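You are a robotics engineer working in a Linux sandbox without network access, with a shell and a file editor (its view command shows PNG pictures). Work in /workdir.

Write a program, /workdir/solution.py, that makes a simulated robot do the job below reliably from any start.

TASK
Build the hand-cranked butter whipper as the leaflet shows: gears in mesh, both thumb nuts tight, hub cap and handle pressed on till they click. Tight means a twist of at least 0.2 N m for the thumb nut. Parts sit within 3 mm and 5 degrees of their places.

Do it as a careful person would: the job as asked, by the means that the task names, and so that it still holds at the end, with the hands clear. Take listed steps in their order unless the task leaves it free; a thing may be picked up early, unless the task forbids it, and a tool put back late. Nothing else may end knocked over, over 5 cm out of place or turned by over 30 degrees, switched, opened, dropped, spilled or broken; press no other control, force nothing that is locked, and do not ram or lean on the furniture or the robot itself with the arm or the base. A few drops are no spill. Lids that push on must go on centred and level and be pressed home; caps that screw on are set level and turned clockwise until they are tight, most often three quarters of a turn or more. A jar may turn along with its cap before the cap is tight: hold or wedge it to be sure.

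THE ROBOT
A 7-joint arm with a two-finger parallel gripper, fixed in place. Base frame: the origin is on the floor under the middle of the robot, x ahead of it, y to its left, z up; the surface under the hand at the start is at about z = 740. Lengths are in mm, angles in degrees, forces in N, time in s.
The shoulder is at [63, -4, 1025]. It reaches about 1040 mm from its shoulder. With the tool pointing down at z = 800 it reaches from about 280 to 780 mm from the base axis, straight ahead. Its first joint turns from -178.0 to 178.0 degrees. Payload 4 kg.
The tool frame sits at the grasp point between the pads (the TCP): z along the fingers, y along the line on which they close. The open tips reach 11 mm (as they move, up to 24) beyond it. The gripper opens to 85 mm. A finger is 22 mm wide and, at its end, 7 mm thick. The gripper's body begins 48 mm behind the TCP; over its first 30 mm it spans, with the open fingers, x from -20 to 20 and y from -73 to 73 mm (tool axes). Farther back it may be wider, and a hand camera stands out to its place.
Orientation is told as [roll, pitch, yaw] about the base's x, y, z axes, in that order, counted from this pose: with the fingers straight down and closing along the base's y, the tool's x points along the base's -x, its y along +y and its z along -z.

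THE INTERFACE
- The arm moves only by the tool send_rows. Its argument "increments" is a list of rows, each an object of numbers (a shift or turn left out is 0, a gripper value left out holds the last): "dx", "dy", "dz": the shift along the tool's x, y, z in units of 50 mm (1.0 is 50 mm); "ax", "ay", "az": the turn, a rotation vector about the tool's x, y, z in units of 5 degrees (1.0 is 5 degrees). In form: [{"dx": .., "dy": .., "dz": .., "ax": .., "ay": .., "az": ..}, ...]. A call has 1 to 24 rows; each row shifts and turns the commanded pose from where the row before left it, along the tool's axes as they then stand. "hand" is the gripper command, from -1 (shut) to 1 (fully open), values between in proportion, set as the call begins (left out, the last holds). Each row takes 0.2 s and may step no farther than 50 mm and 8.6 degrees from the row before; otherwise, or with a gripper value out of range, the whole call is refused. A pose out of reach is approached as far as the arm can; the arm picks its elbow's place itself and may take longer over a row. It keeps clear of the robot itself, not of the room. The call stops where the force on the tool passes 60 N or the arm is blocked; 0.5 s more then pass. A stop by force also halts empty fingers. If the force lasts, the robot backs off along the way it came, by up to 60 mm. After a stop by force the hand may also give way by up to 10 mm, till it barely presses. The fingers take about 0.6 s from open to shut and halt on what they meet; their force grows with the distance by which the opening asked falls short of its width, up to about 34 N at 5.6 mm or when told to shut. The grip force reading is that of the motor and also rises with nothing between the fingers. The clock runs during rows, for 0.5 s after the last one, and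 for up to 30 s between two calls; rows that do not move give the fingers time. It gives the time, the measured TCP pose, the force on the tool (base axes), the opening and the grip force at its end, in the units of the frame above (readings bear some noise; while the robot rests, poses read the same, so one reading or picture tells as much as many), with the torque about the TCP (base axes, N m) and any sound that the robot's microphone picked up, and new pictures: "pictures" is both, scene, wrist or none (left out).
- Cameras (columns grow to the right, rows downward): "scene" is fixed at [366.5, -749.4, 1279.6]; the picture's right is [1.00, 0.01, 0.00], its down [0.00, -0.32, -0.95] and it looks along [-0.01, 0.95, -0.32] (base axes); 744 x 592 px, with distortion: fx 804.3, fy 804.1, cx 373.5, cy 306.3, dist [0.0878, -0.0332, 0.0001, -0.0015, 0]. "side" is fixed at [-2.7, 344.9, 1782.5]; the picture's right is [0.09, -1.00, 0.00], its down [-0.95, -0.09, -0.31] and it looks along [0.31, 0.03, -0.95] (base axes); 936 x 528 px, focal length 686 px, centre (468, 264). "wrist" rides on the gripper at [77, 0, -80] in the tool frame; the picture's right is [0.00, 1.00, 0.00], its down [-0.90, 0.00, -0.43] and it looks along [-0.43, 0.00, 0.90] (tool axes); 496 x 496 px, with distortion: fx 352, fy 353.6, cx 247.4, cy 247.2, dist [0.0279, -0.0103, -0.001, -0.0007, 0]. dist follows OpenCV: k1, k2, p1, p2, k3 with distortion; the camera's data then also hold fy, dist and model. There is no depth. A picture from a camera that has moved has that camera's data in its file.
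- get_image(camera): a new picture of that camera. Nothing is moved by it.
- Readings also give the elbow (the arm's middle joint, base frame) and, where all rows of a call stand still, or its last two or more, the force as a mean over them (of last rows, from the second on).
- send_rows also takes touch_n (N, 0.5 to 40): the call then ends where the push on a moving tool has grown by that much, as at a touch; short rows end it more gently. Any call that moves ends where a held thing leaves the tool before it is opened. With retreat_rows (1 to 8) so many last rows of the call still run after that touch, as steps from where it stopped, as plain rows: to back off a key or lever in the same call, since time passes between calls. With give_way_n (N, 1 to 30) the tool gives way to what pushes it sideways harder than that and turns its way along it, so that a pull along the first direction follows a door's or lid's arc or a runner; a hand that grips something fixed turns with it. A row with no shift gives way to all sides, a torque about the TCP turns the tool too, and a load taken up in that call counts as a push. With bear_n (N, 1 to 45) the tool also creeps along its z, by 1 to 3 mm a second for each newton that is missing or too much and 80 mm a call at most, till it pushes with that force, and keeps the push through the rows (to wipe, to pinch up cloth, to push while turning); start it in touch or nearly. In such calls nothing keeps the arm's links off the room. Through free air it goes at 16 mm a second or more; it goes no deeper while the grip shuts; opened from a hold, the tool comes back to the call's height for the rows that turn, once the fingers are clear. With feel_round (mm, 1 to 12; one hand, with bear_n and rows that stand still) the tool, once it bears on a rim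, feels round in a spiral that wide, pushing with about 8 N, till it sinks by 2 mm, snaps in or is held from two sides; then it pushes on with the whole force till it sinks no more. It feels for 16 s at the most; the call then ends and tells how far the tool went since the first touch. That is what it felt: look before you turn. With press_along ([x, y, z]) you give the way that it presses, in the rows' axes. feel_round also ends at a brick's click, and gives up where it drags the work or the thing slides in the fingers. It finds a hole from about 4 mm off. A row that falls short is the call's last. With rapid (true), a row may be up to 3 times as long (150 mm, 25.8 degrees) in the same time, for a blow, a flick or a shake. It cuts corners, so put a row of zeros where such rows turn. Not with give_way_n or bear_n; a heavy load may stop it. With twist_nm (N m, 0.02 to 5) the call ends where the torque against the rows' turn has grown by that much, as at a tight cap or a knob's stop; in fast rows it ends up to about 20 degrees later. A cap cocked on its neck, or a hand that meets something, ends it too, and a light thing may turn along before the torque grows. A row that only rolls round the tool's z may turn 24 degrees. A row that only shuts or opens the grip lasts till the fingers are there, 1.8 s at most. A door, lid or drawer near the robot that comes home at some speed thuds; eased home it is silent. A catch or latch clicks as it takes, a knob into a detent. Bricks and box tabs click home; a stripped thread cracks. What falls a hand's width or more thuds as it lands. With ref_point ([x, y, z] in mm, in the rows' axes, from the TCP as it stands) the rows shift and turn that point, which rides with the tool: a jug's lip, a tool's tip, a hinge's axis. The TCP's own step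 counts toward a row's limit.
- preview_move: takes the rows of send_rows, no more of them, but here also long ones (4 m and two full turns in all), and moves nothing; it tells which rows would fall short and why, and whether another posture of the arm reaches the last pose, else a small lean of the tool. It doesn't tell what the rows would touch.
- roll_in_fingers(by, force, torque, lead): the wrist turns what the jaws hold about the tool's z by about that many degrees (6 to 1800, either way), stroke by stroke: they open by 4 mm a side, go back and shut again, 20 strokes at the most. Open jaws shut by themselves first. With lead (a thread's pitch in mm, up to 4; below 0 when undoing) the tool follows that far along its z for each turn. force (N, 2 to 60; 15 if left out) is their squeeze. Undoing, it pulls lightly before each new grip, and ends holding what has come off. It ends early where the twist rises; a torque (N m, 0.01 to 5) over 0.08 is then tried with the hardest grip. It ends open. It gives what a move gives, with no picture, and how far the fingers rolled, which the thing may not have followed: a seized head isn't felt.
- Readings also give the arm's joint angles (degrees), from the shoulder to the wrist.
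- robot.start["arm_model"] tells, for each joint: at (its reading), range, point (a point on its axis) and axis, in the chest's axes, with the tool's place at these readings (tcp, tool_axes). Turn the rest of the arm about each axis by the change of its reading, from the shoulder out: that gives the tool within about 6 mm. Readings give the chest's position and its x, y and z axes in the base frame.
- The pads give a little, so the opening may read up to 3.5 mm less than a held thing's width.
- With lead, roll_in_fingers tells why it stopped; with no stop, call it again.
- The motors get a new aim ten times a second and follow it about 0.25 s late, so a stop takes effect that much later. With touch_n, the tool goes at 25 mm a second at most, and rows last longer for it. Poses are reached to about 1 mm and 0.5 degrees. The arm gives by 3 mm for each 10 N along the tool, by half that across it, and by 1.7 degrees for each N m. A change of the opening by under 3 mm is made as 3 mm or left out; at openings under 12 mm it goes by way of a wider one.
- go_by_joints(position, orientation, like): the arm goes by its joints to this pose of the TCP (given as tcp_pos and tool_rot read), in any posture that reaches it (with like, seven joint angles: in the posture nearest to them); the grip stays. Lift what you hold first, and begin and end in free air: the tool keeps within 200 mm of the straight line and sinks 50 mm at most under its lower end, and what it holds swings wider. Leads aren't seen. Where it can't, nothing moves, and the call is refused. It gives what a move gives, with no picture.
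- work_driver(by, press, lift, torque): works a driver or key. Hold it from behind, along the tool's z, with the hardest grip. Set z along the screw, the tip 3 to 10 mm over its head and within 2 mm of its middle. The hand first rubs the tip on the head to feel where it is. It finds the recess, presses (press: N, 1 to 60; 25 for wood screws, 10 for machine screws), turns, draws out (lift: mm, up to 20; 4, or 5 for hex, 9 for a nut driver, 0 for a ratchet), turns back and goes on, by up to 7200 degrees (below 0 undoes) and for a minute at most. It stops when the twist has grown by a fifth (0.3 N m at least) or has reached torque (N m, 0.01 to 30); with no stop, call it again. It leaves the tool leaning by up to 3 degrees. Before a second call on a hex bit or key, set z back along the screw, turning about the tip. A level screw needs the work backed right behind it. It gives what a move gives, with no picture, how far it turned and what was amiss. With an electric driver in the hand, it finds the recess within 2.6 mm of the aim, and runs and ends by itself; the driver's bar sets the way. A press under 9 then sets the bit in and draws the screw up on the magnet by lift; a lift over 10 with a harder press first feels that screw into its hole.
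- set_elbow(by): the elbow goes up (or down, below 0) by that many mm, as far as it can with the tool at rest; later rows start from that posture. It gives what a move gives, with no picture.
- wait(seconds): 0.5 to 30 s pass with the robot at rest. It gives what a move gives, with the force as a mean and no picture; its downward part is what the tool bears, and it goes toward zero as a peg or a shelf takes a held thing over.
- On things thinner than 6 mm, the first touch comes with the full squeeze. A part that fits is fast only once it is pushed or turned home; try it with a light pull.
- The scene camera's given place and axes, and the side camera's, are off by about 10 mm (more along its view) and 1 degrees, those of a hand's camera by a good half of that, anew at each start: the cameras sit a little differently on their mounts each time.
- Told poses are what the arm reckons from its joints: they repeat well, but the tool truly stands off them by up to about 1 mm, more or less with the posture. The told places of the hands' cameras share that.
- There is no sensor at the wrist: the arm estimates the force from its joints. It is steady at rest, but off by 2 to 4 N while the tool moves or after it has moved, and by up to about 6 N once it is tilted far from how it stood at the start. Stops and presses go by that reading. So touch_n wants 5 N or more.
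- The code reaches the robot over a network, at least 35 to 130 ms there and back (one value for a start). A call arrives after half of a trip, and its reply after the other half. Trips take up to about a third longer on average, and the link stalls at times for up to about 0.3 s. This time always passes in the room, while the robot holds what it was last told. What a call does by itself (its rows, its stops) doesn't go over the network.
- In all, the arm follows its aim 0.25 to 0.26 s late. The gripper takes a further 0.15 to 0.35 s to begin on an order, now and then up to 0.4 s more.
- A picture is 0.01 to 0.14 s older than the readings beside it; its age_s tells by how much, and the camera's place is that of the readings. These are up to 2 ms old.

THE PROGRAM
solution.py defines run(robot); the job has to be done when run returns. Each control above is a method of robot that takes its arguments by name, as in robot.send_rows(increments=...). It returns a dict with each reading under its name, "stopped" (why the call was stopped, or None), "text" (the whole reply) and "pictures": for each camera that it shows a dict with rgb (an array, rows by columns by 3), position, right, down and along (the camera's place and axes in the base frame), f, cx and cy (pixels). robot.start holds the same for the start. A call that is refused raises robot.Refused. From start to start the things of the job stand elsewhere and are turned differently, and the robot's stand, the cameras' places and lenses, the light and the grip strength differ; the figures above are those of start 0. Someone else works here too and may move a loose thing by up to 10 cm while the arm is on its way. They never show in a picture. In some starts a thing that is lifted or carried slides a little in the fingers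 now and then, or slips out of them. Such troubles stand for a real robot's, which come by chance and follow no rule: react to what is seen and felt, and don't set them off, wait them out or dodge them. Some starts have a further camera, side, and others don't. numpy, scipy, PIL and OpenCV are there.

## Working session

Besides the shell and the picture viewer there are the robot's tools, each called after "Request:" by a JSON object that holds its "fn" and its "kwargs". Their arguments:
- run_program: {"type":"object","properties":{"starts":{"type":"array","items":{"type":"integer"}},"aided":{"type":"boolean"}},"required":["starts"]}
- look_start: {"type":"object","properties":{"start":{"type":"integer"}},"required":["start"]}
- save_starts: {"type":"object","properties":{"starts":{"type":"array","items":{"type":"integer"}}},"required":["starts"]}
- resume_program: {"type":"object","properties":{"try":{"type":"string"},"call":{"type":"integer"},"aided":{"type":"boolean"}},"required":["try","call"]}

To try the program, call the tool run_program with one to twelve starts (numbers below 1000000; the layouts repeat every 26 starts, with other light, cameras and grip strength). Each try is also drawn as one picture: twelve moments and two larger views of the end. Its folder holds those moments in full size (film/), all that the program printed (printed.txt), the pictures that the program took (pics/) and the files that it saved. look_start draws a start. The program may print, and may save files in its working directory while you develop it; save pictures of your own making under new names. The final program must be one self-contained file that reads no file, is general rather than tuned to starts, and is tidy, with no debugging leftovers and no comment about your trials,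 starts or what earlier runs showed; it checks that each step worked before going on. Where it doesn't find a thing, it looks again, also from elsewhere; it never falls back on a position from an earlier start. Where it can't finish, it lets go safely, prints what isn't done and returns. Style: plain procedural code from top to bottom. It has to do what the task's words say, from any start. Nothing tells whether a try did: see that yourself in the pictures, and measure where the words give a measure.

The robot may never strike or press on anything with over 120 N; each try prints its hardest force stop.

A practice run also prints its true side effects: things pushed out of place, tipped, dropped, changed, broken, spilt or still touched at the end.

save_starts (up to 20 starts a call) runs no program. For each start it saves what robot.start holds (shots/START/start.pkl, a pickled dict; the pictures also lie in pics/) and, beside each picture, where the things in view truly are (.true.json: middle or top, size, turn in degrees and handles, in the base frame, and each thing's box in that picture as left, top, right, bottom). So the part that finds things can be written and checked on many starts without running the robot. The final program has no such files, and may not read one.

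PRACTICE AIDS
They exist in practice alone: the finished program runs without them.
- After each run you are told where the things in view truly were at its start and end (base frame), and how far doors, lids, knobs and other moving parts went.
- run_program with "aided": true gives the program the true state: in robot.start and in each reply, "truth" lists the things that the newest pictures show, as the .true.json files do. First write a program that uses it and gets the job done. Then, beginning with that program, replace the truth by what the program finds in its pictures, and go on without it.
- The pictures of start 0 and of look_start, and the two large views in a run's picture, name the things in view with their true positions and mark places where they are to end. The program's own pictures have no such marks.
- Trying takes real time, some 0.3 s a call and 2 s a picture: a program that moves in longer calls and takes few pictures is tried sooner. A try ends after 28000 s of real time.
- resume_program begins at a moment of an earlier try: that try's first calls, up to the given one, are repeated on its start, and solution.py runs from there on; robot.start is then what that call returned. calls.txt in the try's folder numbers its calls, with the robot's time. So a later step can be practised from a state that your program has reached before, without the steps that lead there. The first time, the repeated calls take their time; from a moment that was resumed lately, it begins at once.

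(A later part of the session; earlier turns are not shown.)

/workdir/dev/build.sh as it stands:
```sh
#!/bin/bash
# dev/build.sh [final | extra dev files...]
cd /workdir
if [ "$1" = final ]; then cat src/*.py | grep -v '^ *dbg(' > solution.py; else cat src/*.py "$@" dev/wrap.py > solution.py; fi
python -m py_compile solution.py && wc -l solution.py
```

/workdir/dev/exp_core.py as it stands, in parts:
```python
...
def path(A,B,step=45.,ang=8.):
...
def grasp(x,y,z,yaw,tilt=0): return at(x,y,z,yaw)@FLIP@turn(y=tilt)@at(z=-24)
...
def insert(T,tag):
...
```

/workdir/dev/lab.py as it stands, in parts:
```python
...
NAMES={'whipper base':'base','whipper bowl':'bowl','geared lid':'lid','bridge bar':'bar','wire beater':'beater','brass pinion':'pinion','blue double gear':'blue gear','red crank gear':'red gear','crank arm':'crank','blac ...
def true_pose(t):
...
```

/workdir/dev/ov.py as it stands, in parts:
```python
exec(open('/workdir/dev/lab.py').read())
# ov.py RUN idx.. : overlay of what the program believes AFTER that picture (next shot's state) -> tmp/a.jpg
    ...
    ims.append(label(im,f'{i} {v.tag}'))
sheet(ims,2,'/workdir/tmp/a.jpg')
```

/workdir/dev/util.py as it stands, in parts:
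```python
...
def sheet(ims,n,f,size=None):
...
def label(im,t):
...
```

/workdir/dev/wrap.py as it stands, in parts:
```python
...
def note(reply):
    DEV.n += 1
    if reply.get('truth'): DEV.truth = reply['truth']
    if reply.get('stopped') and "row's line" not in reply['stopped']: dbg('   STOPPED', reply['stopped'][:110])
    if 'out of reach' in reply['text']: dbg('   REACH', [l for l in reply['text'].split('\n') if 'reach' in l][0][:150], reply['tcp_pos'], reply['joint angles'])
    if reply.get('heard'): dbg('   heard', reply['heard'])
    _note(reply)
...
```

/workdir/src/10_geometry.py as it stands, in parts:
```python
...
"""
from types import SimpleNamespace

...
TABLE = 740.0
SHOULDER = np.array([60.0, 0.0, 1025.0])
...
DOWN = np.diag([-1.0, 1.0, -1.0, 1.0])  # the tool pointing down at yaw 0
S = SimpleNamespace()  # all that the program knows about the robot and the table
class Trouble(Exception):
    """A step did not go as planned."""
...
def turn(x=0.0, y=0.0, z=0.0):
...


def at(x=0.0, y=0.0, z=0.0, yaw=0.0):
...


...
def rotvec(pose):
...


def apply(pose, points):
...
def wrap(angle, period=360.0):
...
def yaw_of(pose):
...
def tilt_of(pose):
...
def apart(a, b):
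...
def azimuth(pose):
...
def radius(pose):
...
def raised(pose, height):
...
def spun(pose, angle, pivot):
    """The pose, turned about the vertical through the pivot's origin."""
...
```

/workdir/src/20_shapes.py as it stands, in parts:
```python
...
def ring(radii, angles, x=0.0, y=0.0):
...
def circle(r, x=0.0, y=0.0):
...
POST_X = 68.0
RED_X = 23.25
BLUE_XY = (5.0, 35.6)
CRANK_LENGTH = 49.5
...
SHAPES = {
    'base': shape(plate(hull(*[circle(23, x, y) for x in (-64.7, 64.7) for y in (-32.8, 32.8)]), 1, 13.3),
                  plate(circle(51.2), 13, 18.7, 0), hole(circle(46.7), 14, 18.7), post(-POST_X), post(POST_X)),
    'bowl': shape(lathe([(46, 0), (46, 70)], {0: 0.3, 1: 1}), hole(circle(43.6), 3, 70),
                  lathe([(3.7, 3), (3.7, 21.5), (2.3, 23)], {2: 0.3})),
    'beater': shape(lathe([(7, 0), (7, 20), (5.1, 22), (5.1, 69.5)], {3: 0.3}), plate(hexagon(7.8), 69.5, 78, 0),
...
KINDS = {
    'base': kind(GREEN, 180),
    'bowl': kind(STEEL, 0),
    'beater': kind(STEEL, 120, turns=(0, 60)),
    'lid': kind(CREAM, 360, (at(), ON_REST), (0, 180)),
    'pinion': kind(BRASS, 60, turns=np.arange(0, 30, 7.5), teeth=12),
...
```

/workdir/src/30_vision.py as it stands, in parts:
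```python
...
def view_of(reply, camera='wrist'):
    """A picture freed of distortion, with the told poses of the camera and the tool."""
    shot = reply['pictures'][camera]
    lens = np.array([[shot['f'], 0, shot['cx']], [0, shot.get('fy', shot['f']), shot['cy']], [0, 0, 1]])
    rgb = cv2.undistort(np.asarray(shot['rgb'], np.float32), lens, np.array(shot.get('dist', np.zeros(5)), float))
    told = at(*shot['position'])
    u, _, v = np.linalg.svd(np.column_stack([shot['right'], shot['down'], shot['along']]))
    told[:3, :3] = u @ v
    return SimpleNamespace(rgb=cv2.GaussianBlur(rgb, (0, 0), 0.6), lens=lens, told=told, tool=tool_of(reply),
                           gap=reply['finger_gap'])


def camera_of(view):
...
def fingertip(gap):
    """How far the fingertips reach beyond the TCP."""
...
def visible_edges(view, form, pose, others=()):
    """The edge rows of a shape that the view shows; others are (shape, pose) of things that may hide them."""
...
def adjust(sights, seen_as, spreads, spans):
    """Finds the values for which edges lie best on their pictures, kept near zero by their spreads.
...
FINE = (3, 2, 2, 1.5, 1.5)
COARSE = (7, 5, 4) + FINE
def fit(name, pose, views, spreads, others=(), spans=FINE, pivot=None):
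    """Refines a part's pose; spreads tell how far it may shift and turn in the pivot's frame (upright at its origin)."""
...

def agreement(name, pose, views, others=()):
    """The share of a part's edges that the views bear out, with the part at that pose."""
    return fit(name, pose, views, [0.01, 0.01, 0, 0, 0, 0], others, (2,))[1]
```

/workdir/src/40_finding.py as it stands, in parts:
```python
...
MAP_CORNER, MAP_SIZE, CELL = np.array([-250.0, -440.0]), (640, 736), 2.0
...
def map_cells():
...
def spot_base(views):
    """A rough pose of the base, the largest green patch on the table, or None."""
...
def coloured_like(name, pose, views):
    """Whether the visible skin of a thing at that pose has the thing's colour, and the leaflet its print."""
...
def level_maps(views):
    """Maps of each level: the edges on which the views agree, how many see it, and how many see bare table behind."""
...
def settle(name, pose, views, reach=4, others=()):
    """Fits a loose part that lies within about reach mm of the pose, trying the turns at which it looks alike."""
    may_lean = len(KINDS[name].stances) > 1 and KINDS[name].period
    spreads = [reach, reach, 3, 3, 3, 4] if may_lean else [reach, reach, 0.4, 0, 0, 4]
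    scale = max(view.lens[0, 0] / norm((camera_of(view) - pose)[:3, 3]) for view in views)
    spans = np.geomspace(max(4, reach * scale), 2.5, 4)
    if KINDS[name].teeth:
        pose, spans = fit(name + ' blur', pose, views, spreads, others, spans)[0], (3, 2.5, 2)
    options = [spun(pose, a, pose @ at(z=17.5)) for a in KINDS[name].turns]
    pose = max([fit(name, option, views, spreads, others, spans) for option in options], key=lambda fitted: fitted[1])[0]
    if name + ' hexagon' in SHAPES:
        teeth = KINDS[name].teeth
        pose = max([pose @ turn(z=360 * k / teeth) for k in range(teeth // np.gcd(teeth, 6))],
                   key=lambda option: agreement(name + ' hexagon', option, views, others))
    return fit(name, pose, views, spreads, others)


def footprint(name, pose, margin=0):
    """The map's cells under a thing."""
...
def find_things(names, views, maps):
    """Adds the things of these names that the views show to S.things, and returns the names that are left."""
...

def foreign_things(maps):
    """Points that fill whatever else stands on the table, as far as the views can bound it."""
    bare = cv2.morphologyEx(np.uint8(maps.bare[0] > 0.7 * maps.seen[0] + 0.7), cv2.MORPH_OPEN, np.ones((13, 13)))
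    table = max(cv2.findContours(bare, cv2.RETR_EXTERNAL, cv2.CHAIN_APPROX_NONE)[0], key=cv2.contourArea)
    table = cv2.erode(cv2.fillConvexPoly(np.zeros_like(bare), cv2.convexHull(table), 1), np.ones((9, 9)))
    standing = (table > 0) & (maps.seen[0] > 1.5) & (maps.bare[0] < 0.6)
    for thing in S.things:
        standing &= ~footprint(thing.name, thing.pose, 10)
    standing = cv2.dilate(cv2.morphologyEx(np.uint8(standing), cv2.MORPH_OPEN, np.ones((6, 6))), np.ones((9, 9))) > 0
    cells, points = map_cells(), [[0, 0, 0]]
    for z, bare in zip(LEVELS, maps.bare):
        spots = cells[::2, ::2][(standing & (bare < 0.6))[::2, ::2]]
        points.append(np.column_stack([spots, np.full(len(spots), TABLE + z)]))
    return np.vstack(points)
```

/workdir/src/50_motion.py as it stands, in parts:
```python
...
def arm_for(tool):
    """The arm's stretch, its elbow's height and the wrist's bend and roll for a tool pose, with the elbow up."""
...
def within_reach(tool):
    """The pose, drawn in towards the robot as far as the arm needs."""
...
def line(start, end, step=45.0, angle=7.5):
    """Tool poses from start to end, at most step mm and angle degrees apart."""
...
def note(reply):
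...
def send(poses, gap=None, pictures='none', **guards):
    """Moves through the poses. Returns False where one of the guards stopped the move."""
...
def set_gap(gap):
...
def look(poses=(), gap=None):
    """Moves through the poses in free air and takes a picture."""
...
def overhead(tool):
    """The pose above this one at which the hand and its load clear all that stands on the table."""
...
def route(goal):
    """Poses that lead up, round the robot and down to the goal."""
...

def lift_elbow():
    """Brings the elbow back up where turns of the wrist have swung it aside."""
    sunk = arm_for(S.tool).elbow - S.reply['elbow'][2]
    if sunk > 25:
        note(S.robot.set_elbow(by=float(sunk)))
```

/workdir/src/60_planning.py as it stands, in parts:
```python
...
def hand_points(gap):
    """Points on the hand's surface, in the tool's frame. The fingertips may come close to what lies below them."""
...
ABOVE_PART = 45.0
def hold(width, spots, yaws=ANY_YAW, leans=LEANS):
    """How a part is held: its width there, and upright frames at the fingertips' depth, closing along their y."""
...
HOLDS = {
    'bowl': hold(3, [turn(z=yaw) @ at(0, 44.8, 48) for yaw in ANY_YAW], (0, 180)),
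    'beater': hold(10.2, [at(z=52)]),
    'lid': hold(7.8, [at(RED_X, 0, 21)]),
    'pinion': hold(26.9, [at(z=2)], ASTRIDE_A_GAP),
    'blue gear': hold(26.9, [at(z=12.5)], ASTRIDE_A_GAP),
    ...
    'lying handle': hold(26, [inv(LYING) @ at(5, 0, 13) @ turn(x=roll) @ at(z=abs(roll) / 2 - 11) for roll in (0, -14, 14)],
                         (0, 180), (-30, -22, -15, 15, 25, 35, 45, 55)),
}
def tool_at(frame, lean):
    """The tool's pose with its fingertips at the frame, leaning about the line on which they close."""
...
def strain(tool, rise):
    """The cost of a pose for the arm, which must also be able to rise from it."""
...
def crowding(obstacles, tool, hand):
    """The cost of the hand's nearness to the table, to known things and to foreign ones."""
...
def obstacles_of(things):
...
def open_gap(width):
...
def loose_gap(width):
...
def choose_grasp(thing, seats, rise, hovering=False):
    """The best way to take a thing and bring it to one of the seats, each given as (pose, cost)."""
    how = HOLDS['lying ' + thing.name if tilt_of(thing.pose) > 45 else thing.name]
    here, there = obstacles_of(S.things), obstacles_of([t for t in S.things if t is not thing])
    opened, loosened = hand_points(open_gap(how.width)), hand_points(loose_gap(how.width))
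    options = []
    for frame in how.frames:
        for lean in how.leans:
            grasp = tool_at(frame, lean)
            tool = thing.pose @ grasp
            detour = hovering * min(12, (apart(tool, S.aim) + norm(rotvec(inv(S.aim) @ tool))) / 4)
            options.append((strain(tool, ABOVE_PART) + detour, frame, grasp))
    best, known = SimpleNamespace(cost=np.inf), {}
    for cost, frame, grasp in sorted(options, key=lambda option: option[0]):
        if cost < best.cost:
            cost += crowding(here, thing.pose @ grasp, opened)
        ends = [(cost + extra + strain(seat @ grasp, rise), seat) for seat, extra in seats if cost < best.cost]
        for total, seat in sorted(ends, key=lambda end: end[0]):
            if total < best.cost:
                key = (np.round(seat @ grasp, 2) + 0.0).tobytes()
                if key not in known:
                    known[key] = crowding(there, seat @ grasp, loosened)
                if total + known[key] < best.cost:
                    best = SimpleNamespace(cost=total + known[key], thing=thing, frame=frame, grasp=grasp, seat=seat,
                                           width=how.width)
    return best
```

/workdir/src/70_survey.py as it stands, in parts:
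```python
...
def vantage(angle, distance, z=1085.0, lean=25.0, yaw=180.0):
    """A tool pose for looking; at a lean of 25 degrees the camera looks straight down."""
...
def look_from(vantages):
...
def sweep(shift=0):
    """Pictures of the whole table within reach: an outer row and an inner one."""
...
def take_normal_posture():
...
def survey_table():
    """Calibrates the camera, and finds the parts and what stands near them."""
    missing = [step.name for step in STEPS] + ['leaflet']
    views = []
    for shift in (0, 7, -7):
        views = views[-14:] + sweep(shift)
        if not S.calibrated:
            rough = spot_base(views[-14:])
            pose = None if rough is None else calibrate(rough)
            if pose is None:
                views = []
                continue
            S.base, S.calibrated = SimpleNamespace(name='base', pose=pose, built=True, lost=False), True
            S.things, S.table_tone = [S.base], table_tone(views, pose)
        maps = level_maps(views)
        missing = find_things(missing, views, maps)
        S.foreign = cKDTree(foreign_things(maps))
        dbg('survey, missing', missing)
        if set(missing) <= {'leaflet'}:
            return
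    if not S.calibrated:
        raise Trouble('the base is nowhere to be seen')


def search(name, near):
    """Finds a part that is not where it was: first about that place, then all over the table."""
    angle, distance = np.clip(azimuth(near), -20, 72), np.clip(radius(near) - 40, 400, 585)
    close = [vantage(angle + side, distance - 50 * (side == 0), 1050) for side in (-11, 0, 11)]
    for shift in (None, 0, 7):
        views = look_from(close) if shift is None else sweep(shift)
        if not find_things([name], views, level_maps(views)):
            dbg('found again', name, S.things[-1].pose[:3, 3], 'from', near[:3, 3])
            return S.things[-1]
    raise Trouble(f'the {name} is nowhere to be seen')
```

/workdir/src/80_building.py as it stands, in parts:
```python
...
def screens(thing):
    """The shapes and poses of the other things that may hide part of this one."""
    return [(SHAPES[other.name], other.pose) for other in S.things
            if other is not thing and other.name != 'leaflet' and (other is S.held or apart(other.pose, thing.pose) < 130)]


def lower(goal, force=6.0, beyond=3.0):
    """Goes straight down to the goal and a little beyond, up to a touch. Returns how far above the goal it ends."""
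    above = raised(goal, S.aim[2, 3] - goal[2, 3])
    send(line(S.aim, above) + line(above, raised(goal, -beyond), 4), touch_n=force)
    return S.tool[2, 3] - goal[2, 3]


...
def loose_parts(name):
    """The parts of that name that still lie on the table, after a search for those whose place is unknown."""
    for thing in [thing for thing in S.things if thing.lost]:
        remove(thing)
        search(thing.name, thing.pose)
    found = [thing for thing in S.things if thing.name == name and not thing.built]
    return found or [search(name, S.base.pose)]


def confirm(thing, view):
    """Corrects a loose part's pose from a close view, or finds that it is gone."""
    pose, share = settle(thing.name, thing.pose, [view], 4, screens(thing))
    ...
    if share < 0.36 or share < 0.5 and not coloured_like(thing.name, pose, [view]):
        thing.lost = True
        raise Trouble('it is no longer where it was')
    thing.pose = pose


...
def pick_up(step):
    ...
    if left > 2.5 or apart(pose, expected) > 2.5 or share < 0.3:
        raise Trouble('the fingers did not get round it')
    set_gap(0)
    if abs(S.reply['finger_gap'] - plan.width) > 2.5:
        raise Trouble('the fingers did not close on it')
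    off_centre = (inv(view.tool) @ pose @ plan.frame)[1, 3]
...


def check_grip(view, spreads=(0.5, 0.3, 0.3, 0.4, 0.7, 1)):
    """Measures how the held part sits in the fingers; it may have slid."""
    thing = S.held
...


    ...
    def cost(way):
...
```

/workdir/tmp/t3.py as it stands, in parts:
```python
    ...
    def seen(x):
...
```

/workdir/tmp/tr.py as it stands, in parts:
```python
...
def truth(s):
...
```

```bash
cd /workdir; cat > tmp/l1.py <<'E'
exec(open('/workdir/dev/lab.py').read())
sys.path.insert(0,'/workdir/tmp'); from tr import truth
ims=[]
for s in map(int,sys.argv[1:]):
    T=[(NAMES[t['name']],true_pose(t)) for t in truth(s) if t['name'] in NAMES]
    im=np.full((640,640,3),255,np.uint8)
    P=lambda p:(np.int32((np.atleast_2d(p)[:,:2]*[1,-1]+[120,960])*0.58))
    for n,p in T:
        if n=='leaflet': p=p@at(0,-90,2)
        pts=P(apply(p,SHAPES[n].skin[::3]))
        pts=pts[(pts>=0).all(1)&(pts<640).all(1)]; im[pts[:,1],pts[:,0]]=(90,90,90) if n!='leaflet' else (220,220,150)
        cv2.putText(im,n[:5],tuple(P(p[:3,3])[0].tolist()),0,0.4,(255,0,0))
        if n in('bar','crank','lid','base'): cv2.line(im,tuple(P(p[:3,3])[0].tolist()),tuple(P((p@at(60))[:3,3])[0].tolist()),(0,0,255))
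        if n=='handle': cv2.line(im,tuple(P(p[:3,3])[0].tolist()),tuple(P((p@at(z=60))[:3,3])[0].tolist()),(0,0,255))
    for r in(400,600,700,800): cv2.circle(im,tuple(P(SHOULDER)[0].tolist()),int(r*.58),(0,200,0))
    ims.append(label(im,str(s)))
sheet(ims,3,'/workdir/tmp/a.jpg')
E
python tmp/l1.py 11 22 24 25 21 12
```

```text
(no output)
```

View /workdir/tmp/a.jpg

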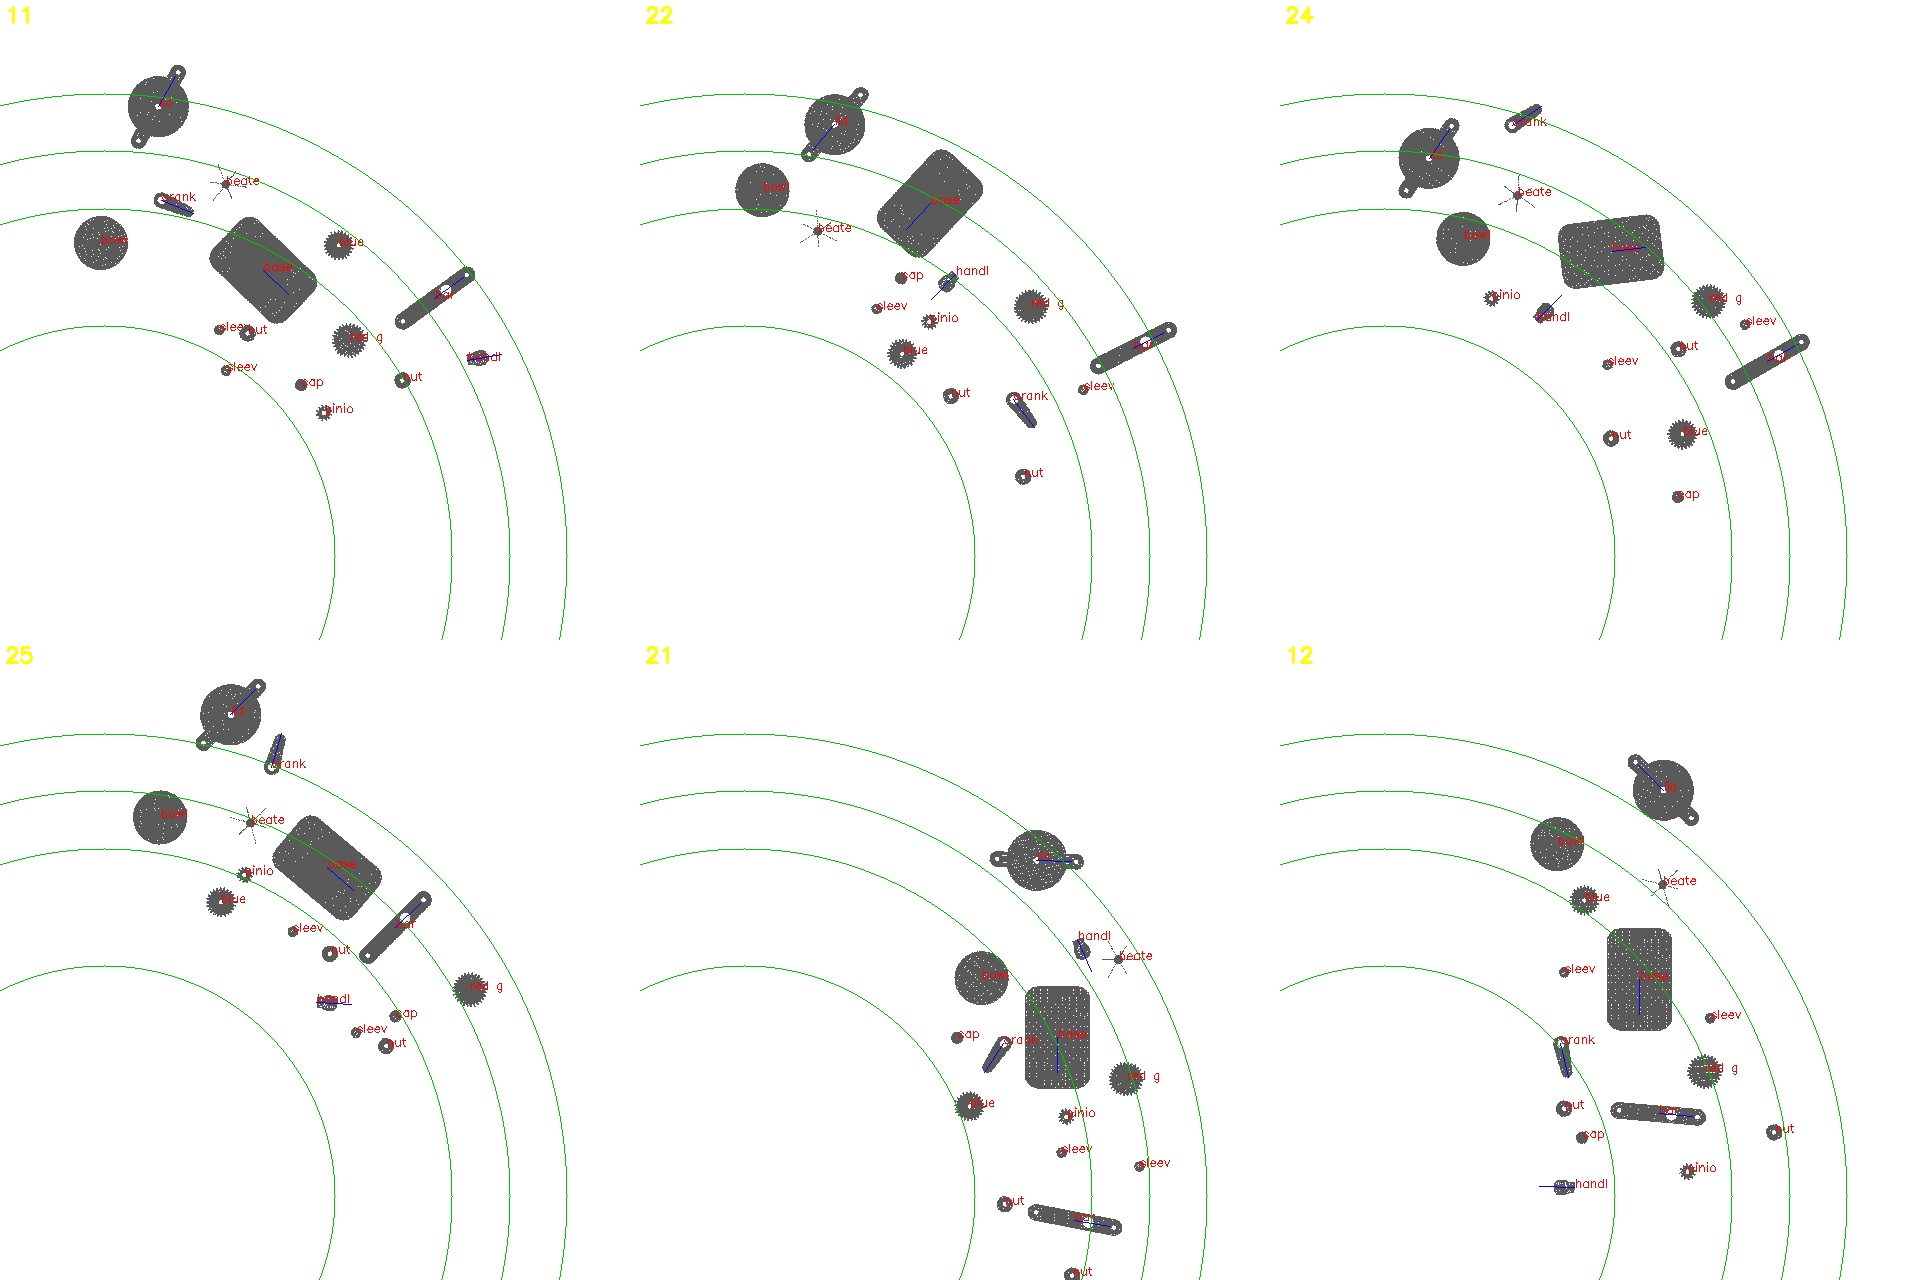

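```bash
cd /workdir; cat > src/80_taking.py <<'E'


# ---------------------------------------------------------------- taking a part

def screens(thing):
    """The shapes and poses of the other things that may hide part of this one."""
    return [(SHAPES[other.name], other.pose) for other in S.things if other is not thing and other.name != 'leaflet'
            and (other is S.held or apart(other.pose, thing.pose) < 130)]


def lower(goal, force=6.0, beyond=3.0):
    """Goes straight down to the goal and a little beyond, up to a touch. Returns how far above the goal it ends."""
    above = raised(goal, S.aim[2, 3] - goal[2, 3])
    send(line(S.aim, above) + line(above, raised(goal, -beyond), 4), touch_n=force)
    return S.tool[2, 3] - goal[2, 3]


def upwards(height):
    return [within_reach(pose) for pose in line(S.aim, raised(S.aim, height), 15)]


def go_up():
    height = overhead(S.aim)[2, 3] - S.aim[2, 3]
    if height > 1:
        send(upwards(height))


def loose_parts(name):
    """The parts of that name that still lie on the table, after a search for those whose place is unknown."""
    for thing in [thing for thing in S.things if thing.lost]:
        search(thing.name, thing)
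    found = [thing for thing in S.things if thing.name == name and not thing.built]
    found = found or search(name)
    if not found:
        raise Trouble('it is nowhere to be seen')
    return found


def confirm(thing, view):
    """Corrects a loose part's pose from a close view, or finds that it is gone."""
    pose, share = settle(thing.name, thing.pose, [view], 4, screens(thing))
    dbg('  confirm', thing.name, view.index, share, (pose - thing.pose)[:3, 3], wrap(yaw_of(pose) - yaw_of(thing.pose)))
    if share < 0.36 or share < 0.5 and not coloured_like(thing.name, pose, [view]):
        thing.lost = True
        raise Trouble('it is no longer where it was')
    thing.pose = pose


def approach(plan):
    """Brings the open fingers over a loose part and looks at it. Returns the plan, made anew for what it shows."""
    for _ in range(3):
        above = raised(plan.thing.pose @ plan.grasp, ABOVE_PART)
        dbg(plan.thing.name, 'plan', plan.cost, above[:3, 3], 'lean', 180 - tilt_of(above), 'rolls', arm_for(above).roll, arm_for(plan.seat @ plan.grasp).roll)
        confirm(plan.thing, look(route(above), open_gap(plan.width)))
        plan = choose_grasp(plan.thing, plan.seats, plan.rise, hovering=True)
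        change = inv(above) @ raised(plan.thing.pose @ plan.grasp, ABOVE_PART)
        if norm(change[:3, 3]) < 16 and norm(rotvec(change)) < 20:
            break
    return plan


def pick_up(plan):
    """Takes and lifts a part. Returns the seat that suits the grasp."""
    plan = approach(plan)
    thing, expected = plan.thing, plan.thing.pose
    goal = expected @ plan.grasp
    send([within_reach(pose) for pose in line(S.aim, raised(goal, ABOVE_PART - 5))])
    left = lower(goal, 7, 0)
    view = look()
    pose, share = fit(thing.name, expected, [view], [1.5, 1.5, 0.3, 0, 0, 2], screens(thing), COARSE)
    dbg('  around', view.index, 'left', left, share, (pose - expected)[:3, 3], (view.tool - goal)[:3, 3])
    if left > 2.5 or apart(pose, expected) > 2.5 or share < 0.3:
        raise Trouble('the fingers did not get round it')
    set_gap(0)
    if abs(S.reply['finger_gap'] - plan.width) > 2.5:
        raise Trouble('the fingers did not close on it')
    off_centre = (inv(view.tool) @ pose @ plan.frame)[1, 3]
    thing.grip, thing.frame = at(y=-off_centre) @ inv(view.tool) @ pose, plan.frame
    thing.gap, thing.home, thing.share, S.held = S.reply['finger_gap'], pose, share, thing
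    check_grip(look(upwards(35)), [1, 0.7, 0.3, 0.7, 1.5, 2])
    return plan.seat


SLIDES = [at(), at(z=-3), at(z=-7), at(4), at(-4), turn(y=7), turn(y=-7)]


def check_grip(view, spreads=(0.5, 0.3, 0.3, 0.4, 0.7, 1)):
    """Measures how the held part sits in the fingers; it may have slid."""
    thing = S.held
    expected = view.tool @ thing.grip
    pivot = expected @ thing.frame @ at(z=6)
    pose, share = fit(thing.name, expected, [view], spreads, pivot=pivot)
    if share < 0.88 * thing.share:
        guesses = [pivot @ slide @ inv(pivot) @ expected for slide in SLIDES]
        slid, better = best_of(fit(thing.name, guess, [view], [3, 0.5, 3, 1, 5, 4], (), COARSE, pivot)
                               for guess in guesses)
        dbg('  slid?', share, better, (inv(pivot) @ slid @ inv(expected) @ pivot)[:3, 3], rotvec(inv(pivot) @ slid @ inv(expected) @ pivot))
        if better > share + 0.08:
            pose, share = slid, better
    dbg('  grip', view.index, share, (inv(pivot) @ pose @ inv(expected) @ pivot)[:3, 3], rotvec(inv(pivot) @ pose @ inv(expected) @ pivot), 'gap', view.gap)
    thing.pose, thing.grip, thing.share = pose, inv(view.tool) @ pose, share


def let_go():
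    """Stops pressing, opens the fingers a little and takes the hand up."""
    gap, S.held = loose_gap(S.reply['finger_gap']), None
    send([raised(S.aim, S.tool[2, 3] - S.aim[2, 3])], gap)
    go_up()


def put_down(pose):
    """Sets the held part down on the table."""
    thing = S.held
    check_grip(look(route(raised(pose @ inv(thing.grip), 25))))
    lower(pose @ inv(thing.grip), beyond=5)
    thing.pose = pose
    let_go()


def stopovers(plan):
    """Poses on a free stretch of the table, each with the cost of taking the part from there to its seat."""
    thing, free = plan.thing, S.free_table.copy()
    for other in S.things:
        free &= ~footprint(other.name, other.pose, 40 if other is S.base else 0)
    room = np.minimum(cv2.distanceTransform(np.uint8(free), cv2.DIST_L2, 5) * CELL, 100)
    out = (map_cells() - SHOULDER[:2]) @ [1, 1j]
    merit = room - np.abs(np.abs(out) - 560) / 6 - np.abs(np.angle(out, deg=True) - 30) / 4
    spot = map_cells().reshape(-1, 2)[merit.argmax()]
    stance = min(KINDS[thing.name].stances, key=lambda stance: abs(tilt_of(stance) - tilt_of(thing.pose)))
    twins = [SimpleNamespace(name=thing.name, pose=at(*spot, TABLE, yaw) @ stance) for yaw in range(0, 360, 30)]
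    dbg('  stopover', spot, room.ravel()[merit.argmax()])
    return [(twin.pose, choose_grasp(twin, plan.seats, plan.rise).cost) for twin in twins]


def fetch(name, seats, rise):
    """Takes a part so that it can go to one of the seats, setting it down on the way if no single grasp will do."""
    plan = min([choose_grasp(thing, seats, rise) for thing in loose_parts(name)], key=lambda plan: plan.cost)
    if plan.cost > 150:
        detour = choose_grasp(plan.thing, stopovers(plan), 25)
        dbg('  detour', plan.cost, detour.cost)
        if detour.cost < plan.cost - 30:
            put_down(pick_up(detour))
            plan = choose_grasp(plan.thing, seats, rise)
    return pick_up(plan)
E
cat > src/85_setting.py <<'E'


# ---------------------------------------------------------------- setting a part on

def step_of(name, host, spot, z, entry, period=0, mate=None, twist=0, rise=0):
    """A part goes to a spot of its host, z over the table and entry mm below where it first meets what takes it.

    It fits at every period degrees (0: at any turn) from the turn of its mate, or else of its host; where it
    sticks, it is tried twist degrees further. It is lined up rise mm over its seat.
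    """
    return SimpleNamespace(name=name, host=host, spot=spot, z=z, entry=entry, period=period, mate=mate, twist=twist,
                           rise=rise or entry + 14)


STEPS = [
    step_of('bowl', 'base', (0, 0), 14, 5, rise=30),
    step_of('beater', 'bowl', (0, 0), 20, 17, rise=72),
    step_of('lid', 'base', (0, 0), 84, 50, 180),
    step_of('pinion', 'lid', (0, 0), 90, 10, 60, 'beater', 10, rise=38),
    step_of('blue gear', 'lid', BLUE_XY, 90.3, 25, 360 / 24, 'pinion', 2.5),
    step_of('red gear', 'lid', (RED_X, 0), 103, 21, 360 / 28, 'blue gear', 2.2),
    step_of('sleeve', 'base', (-POST_X, 0), 90, 44),
    step_of('sleeve', 'base', (POST_X, 0), 90, 44),
    step_of('bar', 'base', (0, 0), 116, 41, 360),
    step_of('nut', 'base', (-POST_X, 0), 129.3, 4.7),
    step_of('nut', 'base', (POST_X, 0), 129.3, 4.7, rise=30),
    step_of('crank', 'red gear', (0, 0), 138.5, 19, 60, twist=3),
    step_of('cap', 'red gear', (0, 0), 150.5, 6.5),
    step_of('handle', 'crank', (CRANK_LENGTH, 0, 24), 147.5, 14),
]
DROOP = at(9) @ turn(y=3.6) @ at(-9)  # the crank tips over the edge of the hub until it rests on the nut


def built(name):
    return next(thing for thing in S.things if thing.name == name and thing.built)


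def seats(step):
    """The poses in which the step's part fits, each with a cost."""
    x, y = (built(step.host).pose @ at(*step.spot))[:2, 3]
    mate = built(step.mate or step.host).pose
    yaw = yaw_of(mate) if step.period else 0
    if step.name in ('blue gear', 'red gear'):  # a gap faces a tooth of the mate's twelve
        towards = np.degrees(np.arctan2(y - mate[1, 3], x - mate[0, 3]))
        yaw = towards + 180 + (0.5 - (yaw - towards) / 30) * step.period
    poses = [at(x, y, TABLE + step.z, yaw + angle) for angle in np.arange(0, 359, step.period or 15)]
    off_line = [wrap(yaw_of(pose) - yaw_of(S.base.pose)) for pose in poses]
    if step.name == 'lid':  # the crank's side should be within easy reach
        return [(pose, (max(0, radius(pose @ at(POST_X)) - 640) / 6) ** 2) for pose in poses]
    if step.name == 'red gear':  # its hexagon should let the crank lie along the bar
        return [(pose, abs(wrap(off, 60)) / 3) for pose, off in zip(poses, off_line)]
    return [(pose, 0) for pose, off in zip(poses, off_line) if step.name != 'crank' or abs(off) <= 30]


def shift_whipper(change):
    for thing in S.things:
        if thing.built:
            thing.pose = change @ thing.pose


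def fit_whipper(view, spread, spans):
    """How far all that is built has moved as one, and the share of its edges that the view bears out."""
    parts = [thing for thing in S.things if thing.built]
    edges = [(view, visible_edges(view, SHAPES[part.name], part.pose, screens(part))) for part in parts]
    eye, rests = inv(camera_of(view)) @ S.base.pose, [inv(S.base.pose) @ part.pose for part in parts]
    values, share = adjust(lambda v: edges, lambda v: [eye @ at(*v) @ rest for rest in rests],
                           [spread, spread, 0, 0.7 * spread], spans)
    return S.base.pose @ at(*values) @ inv(S.base.pose), share


def inspect_whipper():
    """Looks straight down on the whipper with the empty hand and measures where it stands. Returns the view."""
    for attempt in range(3):
        view, = look_from([vantage(azimuth(S.base.pose), radius(S.base.pose) - 30, TABLE + 225)])
        change, share = fit_whipper(view, 3, COARSE)
        if share < 0.45:
            change, share = best_of([(change, share), fit_whipper(view, 10, (20, 16, 12, 10) + COARSE)])
        dbg('  whipper', view.index, share, (change @ S.base.pose - S.base.pose)[:3, 3], yaw_of(change))
        if share > 0.33:
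            shift_whipper(change)
            return view
        rough = spot_base(sweep(7 * attempt))
        if rough is not None:
            rough = rough @ turn(z=180 * (abs(wrap(yaw_of(rough) - yaw_of(S.base.pose))) > 90))
            shift_whipper(rough @ inv(S.base.pose))
    raise Trouble('the whipper is nowhere to be seen')


def line_up(step, seat, height):
    """Holds the part over its seat and looks at both. Returns the seat as the picture shows it."""
    above = raised(seat @ inv(S.held.grip), height)
    view = look(route(above) if apart(above, S.aim) > 10 else [within_reach(pose) for pose in line(S.aim, above, 15)])
    check_grip(view)
    change, share = fit_whipper(view, 0.05, FINE)
    moved, better = fit_whipper(view, 3, COARSE)
    dbg('  whipper', share, (change @ seat - seat)[:2, 3], yaw_of(change), 'free', better, (moved @ seat - seat)[:2, 3], yaw_of(moved))
    if max(share, better) < 0.15:
        raise Trouble('the whipper is no longer where it was')
    shift_whipper(moved if better > max(share + 0.15, 0.45) else change)
    seat = min([pose for pose, _ in seats(step)], key=lambda pose: abs(wrap(yaw_of(pose) - yaw_of(seat))))
    dbg('  off', (S.held.pose - seat)[:3, 3], rotvec(S.held.pose @ inv(seat)))
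    return seat


def set_on(step, seat):
    """Lowers the held part on to its seat, feeling round for the way in where it stops short."""
    seat = line_up(step, seat, step.rise)
    left = step.entry
    for attempt in range(13):
        outside = left > step.entry - 4
        if attempt % 4 == 1 and outside:
            seat = line_up(step, seat, step.entry + 5)
        elif attempt:
            send(upwards(4))
        stray = ring(max(0, attempt - 1) ** 0.5 * (0.8 if outside else 0.3), 137.5 * attempt)[0]
        tried = at(*stray) @ seat @ turn(z=step.twist * (0, 1, -1, 2, -2, 3)[attempt % 6])
        left = lower(tried @ inv(S.held.grip), 6 + attempt // 3)
        dbg('  lowered', attempt, 'left', left, (S.tool @ S.held.grip - tried)[:2, 3], S.reply['contact_force'])
        if left < 2:
            return tried
    raise Trouble('it does not go on')


def check_seated(thing):
    """Makes sure that the part sits where it was let go, and measures how it and the gears have settled."""
    view, seat = inspect_whipper(), thing.pose
    pose, share = fit(thing.name, seat, [view], [1, 1, 1, 0, 0, 3], screens(thing), COARSE)
    dbg('  seated', share, (pose - seat)[:3, 3], wrap(yaw_of(pose) - yaw_of(seat)))
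    if (share < 0.3 or norm((pose - seat)[:3, 3]) > 3.5) and search(thing.name, thing):
        raise Trouble('it has fallen off')
    thing.built = True
    for part in S.things:
        if part is thing or part.built and part.name in ('lid', 'pinion', 'blue gear', 'red gear', 'crank'):
            spread = 0.7 if part is thing else 0.1
            pose, share = fit(part.name, part.pose, [view], [spread, spread, 0, 0, 0, 3], screens(part))
            if share > 0.3:
                part.pose = pose


def fit_part(step):
    """Brings the step's part from the table to its seat. Returns the part."""
    seat = fetch(step.name, seats(step), step.rise)
    thing, S.heard = S.held, ''
    thing.pose = set_on(step, seat)
    if step.name == 'crank':
        angle = wrap(yaw_of(S.base.pose) - yaw_of(thing.pose))
        send(circling(raised(S.aim, S.tool[2, 3] - S.aim[2, 3]), angle, thing.pose, 0))
        thing.pose = spun(thing.pose, angle, thing.pose) @ DROOP
    let_go()
    check_seated(thing)
    if step.name == 'lid' and abs(wrap(yaw_of(thing.pose) - yaw_of(S.base.pose))) > 90:
        S.base.pose = S.base.pose @ turn(z=180)
    return thing


# ---------------------------------------------------------------- screwing and pressing

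PITCH = 1.25
NUT_SEAT = TABLE + 122
NUT_GAP = 36


def circling(tool, angle, pivot, climb):
    """Poses that carry the tool round the pivot's vertical."""
    count = int(np.ceil(max(abs(angle), 1) / (15 if tilt_of(tool) > 179.5 else 8)))
    return [raised(spun(tool, angle * k / count, pivot), climb * k / count) for k in range(1, count + 1)]


def choose_stroke(nut):
    """The tool's pose at the start of a stroke on the seated nut, and how far it can turn from there."""
    obstacles, hand = obstacles_of([thing for thing in S.things if thing is not nut]), hand_points(NUT_GAP)
    frame, options = at(*nut.pose[:2, 3], NUT_SEAT + 3, azimuth(nut.pose) + 180), []
    for lean in (0, 8, 16, 24):
        tools = [tool_at(frame @ turn(z=angle), lean) for angle in range(120, -121, -15)]
        costs = [strain(tool, 12) + crowding(obstacles, tool, hand) for tool in tools]
        for first in range(len(tools)):
            for count in range(3, min(13, len(tools) - first)):
                options.append((200 / count + max(costs[first:first + count + 1]), tools[first], 15 * count))
    dbg('  stroke plan', [(c, 180 - tilt_of(t), arm_for(t).roll, s) for c, t, s in [min(options, key=lambda option: option[0])]][0])
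    return min(options, key=lambda option: option[0])[1:]


def tighten(nut):
    """Turns a nut down its thread, stroke by stroke, until it resists twice, and then as hard as the pads hold."""
    start, span = choose_stroke(nut)
    height, total, stops = nut.pose[2, 3] - NUT_SEAT, 0, 0
    send(route(raised(start, height + 12)), NUT_GAP)
    if lower(raised(start, height), 7, 0) > 2.5:
        raise Trouble('the fingers did not get round the nut')
    while True:
        set_gap(0)
        if abs(S.reply['finger_gap'] - HOLDS['nut'].width) > 2.5:
            raise Trouble('the fingers did not close on the nut')
        if stops == 2 or total > 2900:
            break
        send(circling(S.aim, -span, nut.pose, -PITCH * span / 360 - 0.3), twist_nm=0.25)
        turned = wrap(yaw_of(start) - yaw_of(S.tool) - 90) + 90
        dbg('  stroke', bool(S.reply['stopped']), turned, total + turned, 'z', (S.tool - raised(start, height))[:3, 3], S.reply['contact_force'], S.reply['ft_torque'][2], S.reply['finger_gap'], S.reply['clock'])
        total, height = total + turned, max(0, height - PITCH * turned / 360)
        stops = stops + 1 if S.reply['stopped'] and turned < 40 and height < 1.5 else 0
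        total += 20 * bool(S.reply['stopped'])
        set_gap(NUT_GAP)
        S.aim = raised(S.aim, S.tool[2, 3] - S.aim[2, 3])
        back = wrap(yaw_of(start) - yaw_of(S.aim) - 90) + 90
        send(circling(S.aim, back, nut.pose, start[2, 3] + height - S.aim[2, 3]) + [raised(start, height)])
    send(circling(S.aim, -40, nut.pose, 0))
    let_go()
    view, seat = inspect_whipper(), at(*nut.pose[:2, 3], NUT_SEAT)
    pose = best_of(fit('nut', raised(seat, z), [view], [0.2, 0.2, 2, 0, 0, 0], screens(nut)) for z in (0, 3, 7))[0]
    dbg('  nut down', stops, total, (pose - seat)[:3, 3])
    nut.pose = seat
    if pose[2, 3] > NUT_SEAT + 3:
        nut.pose = pose
        raise Trouble('the nut has not gone down')


def clicked():
    return max(S.heard.rfind('snap'), S.heard.rfind('click')) > S.heard.rfind('pop')


def press_home(thing):
    """Presses on a part's top with the shut fingers until it clicks."""
    top = raised(thing.pose, SHAPES[thing.name].skin[:, 2].max() + 0.5)
    frame = at(*top[:3, 3], azimuth(top) + 180)
    obstacles, hand = obstacles_of([other for other in S.things if other is not thing]), hand_points(0)
    goal = min([frame @ turn(z=yaw) @ DOWN @ turn(y=lean) @ at(z=-fingertip(0))
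                for lean in (0, 4, 8, 12, 16) for yaw in range(-90, 91, 30)],
               key=lambda tool: strain(tool, 12) + crowding(obstacles, tool, hand))
    send(route(raised(goal, 12)), 0)
    lower(goal, beyond=5)
    touching = S.aim
    for _ in range(8):
        if clicked() or abs(S.reply['contact_force'][2]) > 40:
            break
        send(line(S.aim, raised(S.aim, -4), 1.5))
        dbg('  press', (S.tool - goal)[:3, 3], S.reply['contact_force'])
    send(line(S.aim, raised(touching, 10), 8))
    go_up()
    check_seated(thing)
    if not clicked():
        raise Trouble('it did not click')


# ---------------------------------------------------------------- the job

def back_off():
    """Leaves the hand empty and clear of everything."""
    if S.held:
        go_up()
        put_down(S.held.home)
    elif overhead(S.aim)[2, 3] > S.aim[2, 3] + 1:
        let_go()


def persist(name, action, subject):
    """Does an action, and after trouble backs off, looks at the whipper and tries again."""
    for attempt in range(6):
        try:
            if attempt:
                back_off()
                inspect_whipper()
            return action(subject)
        except Trouble as trouble:
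            print(f'{name}: {trouble}')
            dbg('TROUBLE', name, trouble)
    raise Trouble(f'no way with the {name}')


def build(step):
    thing = persist(step.name, fit_part, step)
    if step.name == 'nut':
        persist(step.name, tighten, thing)
    if step.name in ('cap', 'handle'):
        persist(step.name, press_home, thing)


def run(robot):
    S.robot, S.held, S.heard, S.things, S.camera_places = robot, None, '', [], []
    S.mount, S.calibrated = np.eye(4), False
    note(robot.start)
    S.aim = S.tool
    todo = list(STEPS)
    try:
        take_normal_posture()
        survey_table()
        while todo:
            build(todo[0])
            todo.pop(0)
    except (Trouble, robot.Refused) as trouble:
        print(f'Stopped ({trouble}). Not done:', ', '.join(step.name for step in todo))
        with suppress(Trouble, robot.Refused):
            back_off()
E
rm src/80_building.py
python - <<'E'
import sys; sys.path.insert(0,'dev'); from ed import sub
sub('10_geometry.py','from types import','from contextlib import suppress\nfrom types import')
sub('30_vision.py','''def agreement(''','''def best_of(fits):
    return max(fits, key=lambda fitted: fitted[1])


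def agreement(''')
sub('40_finding.py','''pose = max([fit(name, option, views, spreads, others, spans) for option in options], key=lambda fitted: fitted[1])[0]''','''pose = best_of(fit(name, option, views, spreads, others, spans) for option in options)[0]''')
sub('40_finding.py','''def foreign_things(maps):
    """Points that fill whatever else stands on the table, as far as the views can bound it."""''','''def map_the_rest(maps):
    """Notes where the table is free, and fills whatever else stands on it with points, as far as the views bound it."""''')
sub('40_finding.py','''    return np.vstack(points)
''','''    S.foreign, S.free_table = cKDTree(np.vstack(points)), (table > 0) & (maps.seen[0] > 1.5) & ~standing
    for thing in S.things:
        if thing.name in ('lid', 'bar'):  # they leave a rest behind
            S.free_table &= ~footprint(thing.name, thing.pose, 20)
''')
sub('70_survey.py','S.foreign = cKDTree(foreign_things(maps))','map_the_rest(maps)')
s=open('src/70_survey.py').read(); a=s.index('def search(')
s=s[:a]+'''def search(name, stray=None):
    """Looks for a part: about the place of the stray one, then all over the table. Lists what it finds."""
    known, S.things = S.things, [thing for thing in S.things if thing is not stray]
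    near = stray.pose if stray else S.base.pose
    angle, distance = np.clip(azimuth(near), -20, 72), np.clip(radius(near) - 40, 400, 585)
    close = [vantage(angle + side, distance - 50 * (side == 0), 1050) for side in (-11, 0, 11)]
    views = []
    for shift in (None, 0, 7):
        views += look_from(close) if shift is None else sweep(shift)
        if not find_things([name], views, level_maps(views)):
            dbg('found again', name, S.things[-1].pose[:3, 3], 'from', near[:3, 3])
            return S.things[-1:]
    S.things = known
    return []
'''
open('src/70_survey.py','w').write(s)
sub('60_planning.py','''                    best = SimpleNamespace(cost=total + known[key], thing=thing, frame=frame, grasp=grasp, seat=seat,
                                           width=how.width)''','''                    best = SimpleNamespace(cost=total + known[key], thing=thing, frame=frame, grasp=grasp, seat=seat,
                                           width=how.width, seats=seats, rise=rise)''')
sub('60_planning.py','(-30, -22, -15, 15, 25, 35, 45, 55)','(-30, -22, -15, 0, 15, 25, 35, 45, 55)')
s=open('src/50_motion.py').read(); a=s.index('\n\ndef lift_elbow'); open('src/50_motion.py','w').write(s[:a])
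sub('80_taking.py','''    for thing in [thing for thing in S.things if thing.lost]:
        search(thing.name, thing)
    found = [thing for thing in S.things if thing.name == name and not thing.built]
    found = found or search(name)
    if not found:''','''    for thing in [thing for thing in S.things if thing.lost]:
        search(thing.name, thing)
        thing.lost = False
    found = [thing for thing in S.things if thing.name == name and not thing.built] or search(name)
    if not found:''')
E
cat > tmp/p1.py <<'E'
exec(open('/workdir/dev/lab.py').read())
sys.path.insert(0,'/workdir/tmp'); from tr import truth
LOG=[]
def dbg(*a): LOG.append(a)
for s in map(int,sys.argv[1:]):
    T=[(NAMES[t['name']],true_pose(t)) for t in truth(s) if t['name'] in NAMES]
    S.things=[SimpleNamespace(name=n,pose=p@at(0,-90,2) if n=='leaflet' else p,built=n=='base',lost=False) for n,p in T]
    S.base=built('base'); S.foreign=cKDTree([[0,0,0]]); S.aim=vantage(0,300); txt=''; t0=time.time(); S.free_table=np.ones(MAP_SIZE[::-1],bool)
    for st in STEPS:
        P=[choose_grasp(t,seats(st),st.rise) for t in S.things if t.name==st.name and not t.built]
        if not P:
            txt+=f' {st.name}:none'; S.things.append(SimpleNamespace(name=st.name,pose=seats(st)[0][0],built=True)); continue
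        p=min(P,key=lambda p:p.cost)
        if p.cost>150:
            t1=time.time(); d=choose_grasp(p.thing,stopovers(p),25); txt+=f' [{st.name} {p.cost:.0f} detour {d.cost:.0f} {time.time()-t1:.0f}s]'
            p.thing.pose=d.seat; p=choose_grasp(p.thing,seats(st),st.rise)
        if p.cost>55: txt+=f" [{st.name} {p.cost:.0f}]"
        p.thing.pose=p.seat; p.thing.built=True
        if st.name=='lid' and abs(wrap(yaw_of(p.seat)-yaw_of(S.base.pose)))>90: S.base.pose=S.base.pose@turn(z=180)
        if st.name=='nut': choose_stroke(p.thing); txt+=' nut r%.0f '%radius(p.seat)+'(c%.0f lean%.0f roll%.0f span%.0f)'%LOG[-1][1]; p.thing.pose=raised(p.seat,-7.3)
    print(s,txt,f'{time.time()-t0:.0f}s',flush=True)
E
dev/build.sh; export OMP_NUM_THREADS=1; (python tmp/p1.py $(seq 0 12) > tmp/o1.txt 2>&1 &) ; python tmp/p1.py $(seq 13 25) > tmp/o2.txt 2>&1; sleep 10; cat tmp/o1.txt tmp/o2.txt
```

```text
1488 solution.py
0  nut r664 (c24 lean0 roll90 span180) nut r533 (c25 lean0 roll105 span180) 13s
1  nut r513 (c24 lean0 roll90 span180) nut r638 (c25 lean0 roll90 span180) 14s
2  nut r563 (c23 lean0 roll90 span180) nut r555 (c22 lean0 roll90 span180) 13s
3  nut r577 (c22 lean0 roll90 span180) nut r610 (c23 lean8 roll97 span180) 13s
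4  nut r712 (c32 lean16 roll83 span150) nut r629 (c24 lean0 roll90 span180) 12s
5  nut r687 (c26 lean8 roll80 span150) nut r640 (c23 lean0 roll90 span180) 13s
6  nut r610 (c23 lean8 roll82 span180) nut r562 (c23 lean0 roll90 span180) 11s
7  nut r481 (c24 lean0 roll90 span180) nut r612 (c26 lean0 roll90 span180) 10s
8  nut r651 (c23 lean8 roll81 span180) nut r588 (c23 lean0 roll90 span180) 10s
9  nut r713 (c32 lean16 roll70 span120) nut r577 (c25 lean0 roll90 span180) 11s
10  nut r566 (c23 lean0 roll90 span180) nut r633 (c23 lean8 roll81 span180) 11s
11  nut r586 (c23 lean0 roll90 span180) nut r551 (c22 lean0 roll90 span180) [handle 576 detour 56 6s] 24s
12  nut r537 (c24 lean0 roll90 span180) nut r624 (c24 lean0 roll90 span180) 14s
13  nut r540 (c23 lean0 roll90 span180) nut r510 (c22 lean0 roll90 span180) 15s
14  nut r737 (c35 lean24 roll75 span120) nut r609 (c25 lean0 roll90 span180) 15s
15  nut r633 (c24 lean0 roll90 span180) nut r499 (c25 lean0 roll105 span180) 15s
16  nut r592 (c22 lean0 roll90 span180) nut r624 (c23 lean8 roll96 span180) 12s
17  nut r568 (c23 lean8 roll83 span180) nut r518 (c23 lean0 roll90 span180) 13s
18  nut r706 (c31 lean16 roll84 span150) nut r600 (c24 lean0 roll90 span180) 11s
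19  nut r505 (c23 lean0 roll90 span180) nut r555 (c24 lean0 roll90 span180) 14s
20  nut r631 (c23 lean0 roll90 span180) nut r606 (c22 lean0 roll90 span180) 10s
21  nut r640 (c23 lean8 roll81 span180) nut r578 (c23 lean0 roll90 span180) [handle 55] 10s
22  [bar 1146 detour 48 5s] nut r754 (c39 lean24 roll73 span120) nut r623 (c25 lean0 roll105 span180) 21s
23  nut r488 (c24 lean0 roll90 span180) nut r617 (c25 lean0 roll105 span180) 13s
24  nut r704 (c30 lean16 roll84 span150) nut r610 (c24 lean0 roll90 span180) [crank 460 detour 48 2s] [handle 307 detour 58 6s] 22s
25  [lid 70] nut r695 (c27 lean16 roll85 span150) nut r681 (c24 lean0 roll90 span180) 16s
```

```bash
cd /workdir; python - <<'E'
import sys; sys.path.insert(0,'dev'); from ed import sub
sub('85_setting.py',"costs = [strain(tool, 12) + crowding(obstacles, tool, hand) for tool in tools]","costs = [lean / 2 + strain(tool, 12) + crowding(obstacles, tool, hand) for tool in tools]")
sub('dev/wrap.py',"    if reply.get('stopped') and \"row's line\" not in reply['stopped']:","    if reply.get('stopped') and \"row's line\" not in reply['stopped'] and 'torque grew' not in reply['stopped']:")
E
dev/build.sh; (timeout 1500 top -b -d 120 -o %CPU -w 150 | grep -A6 "PID USER" > tmp/top.txt &) ; echo started
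```

```text
1488 solution.py
started
```

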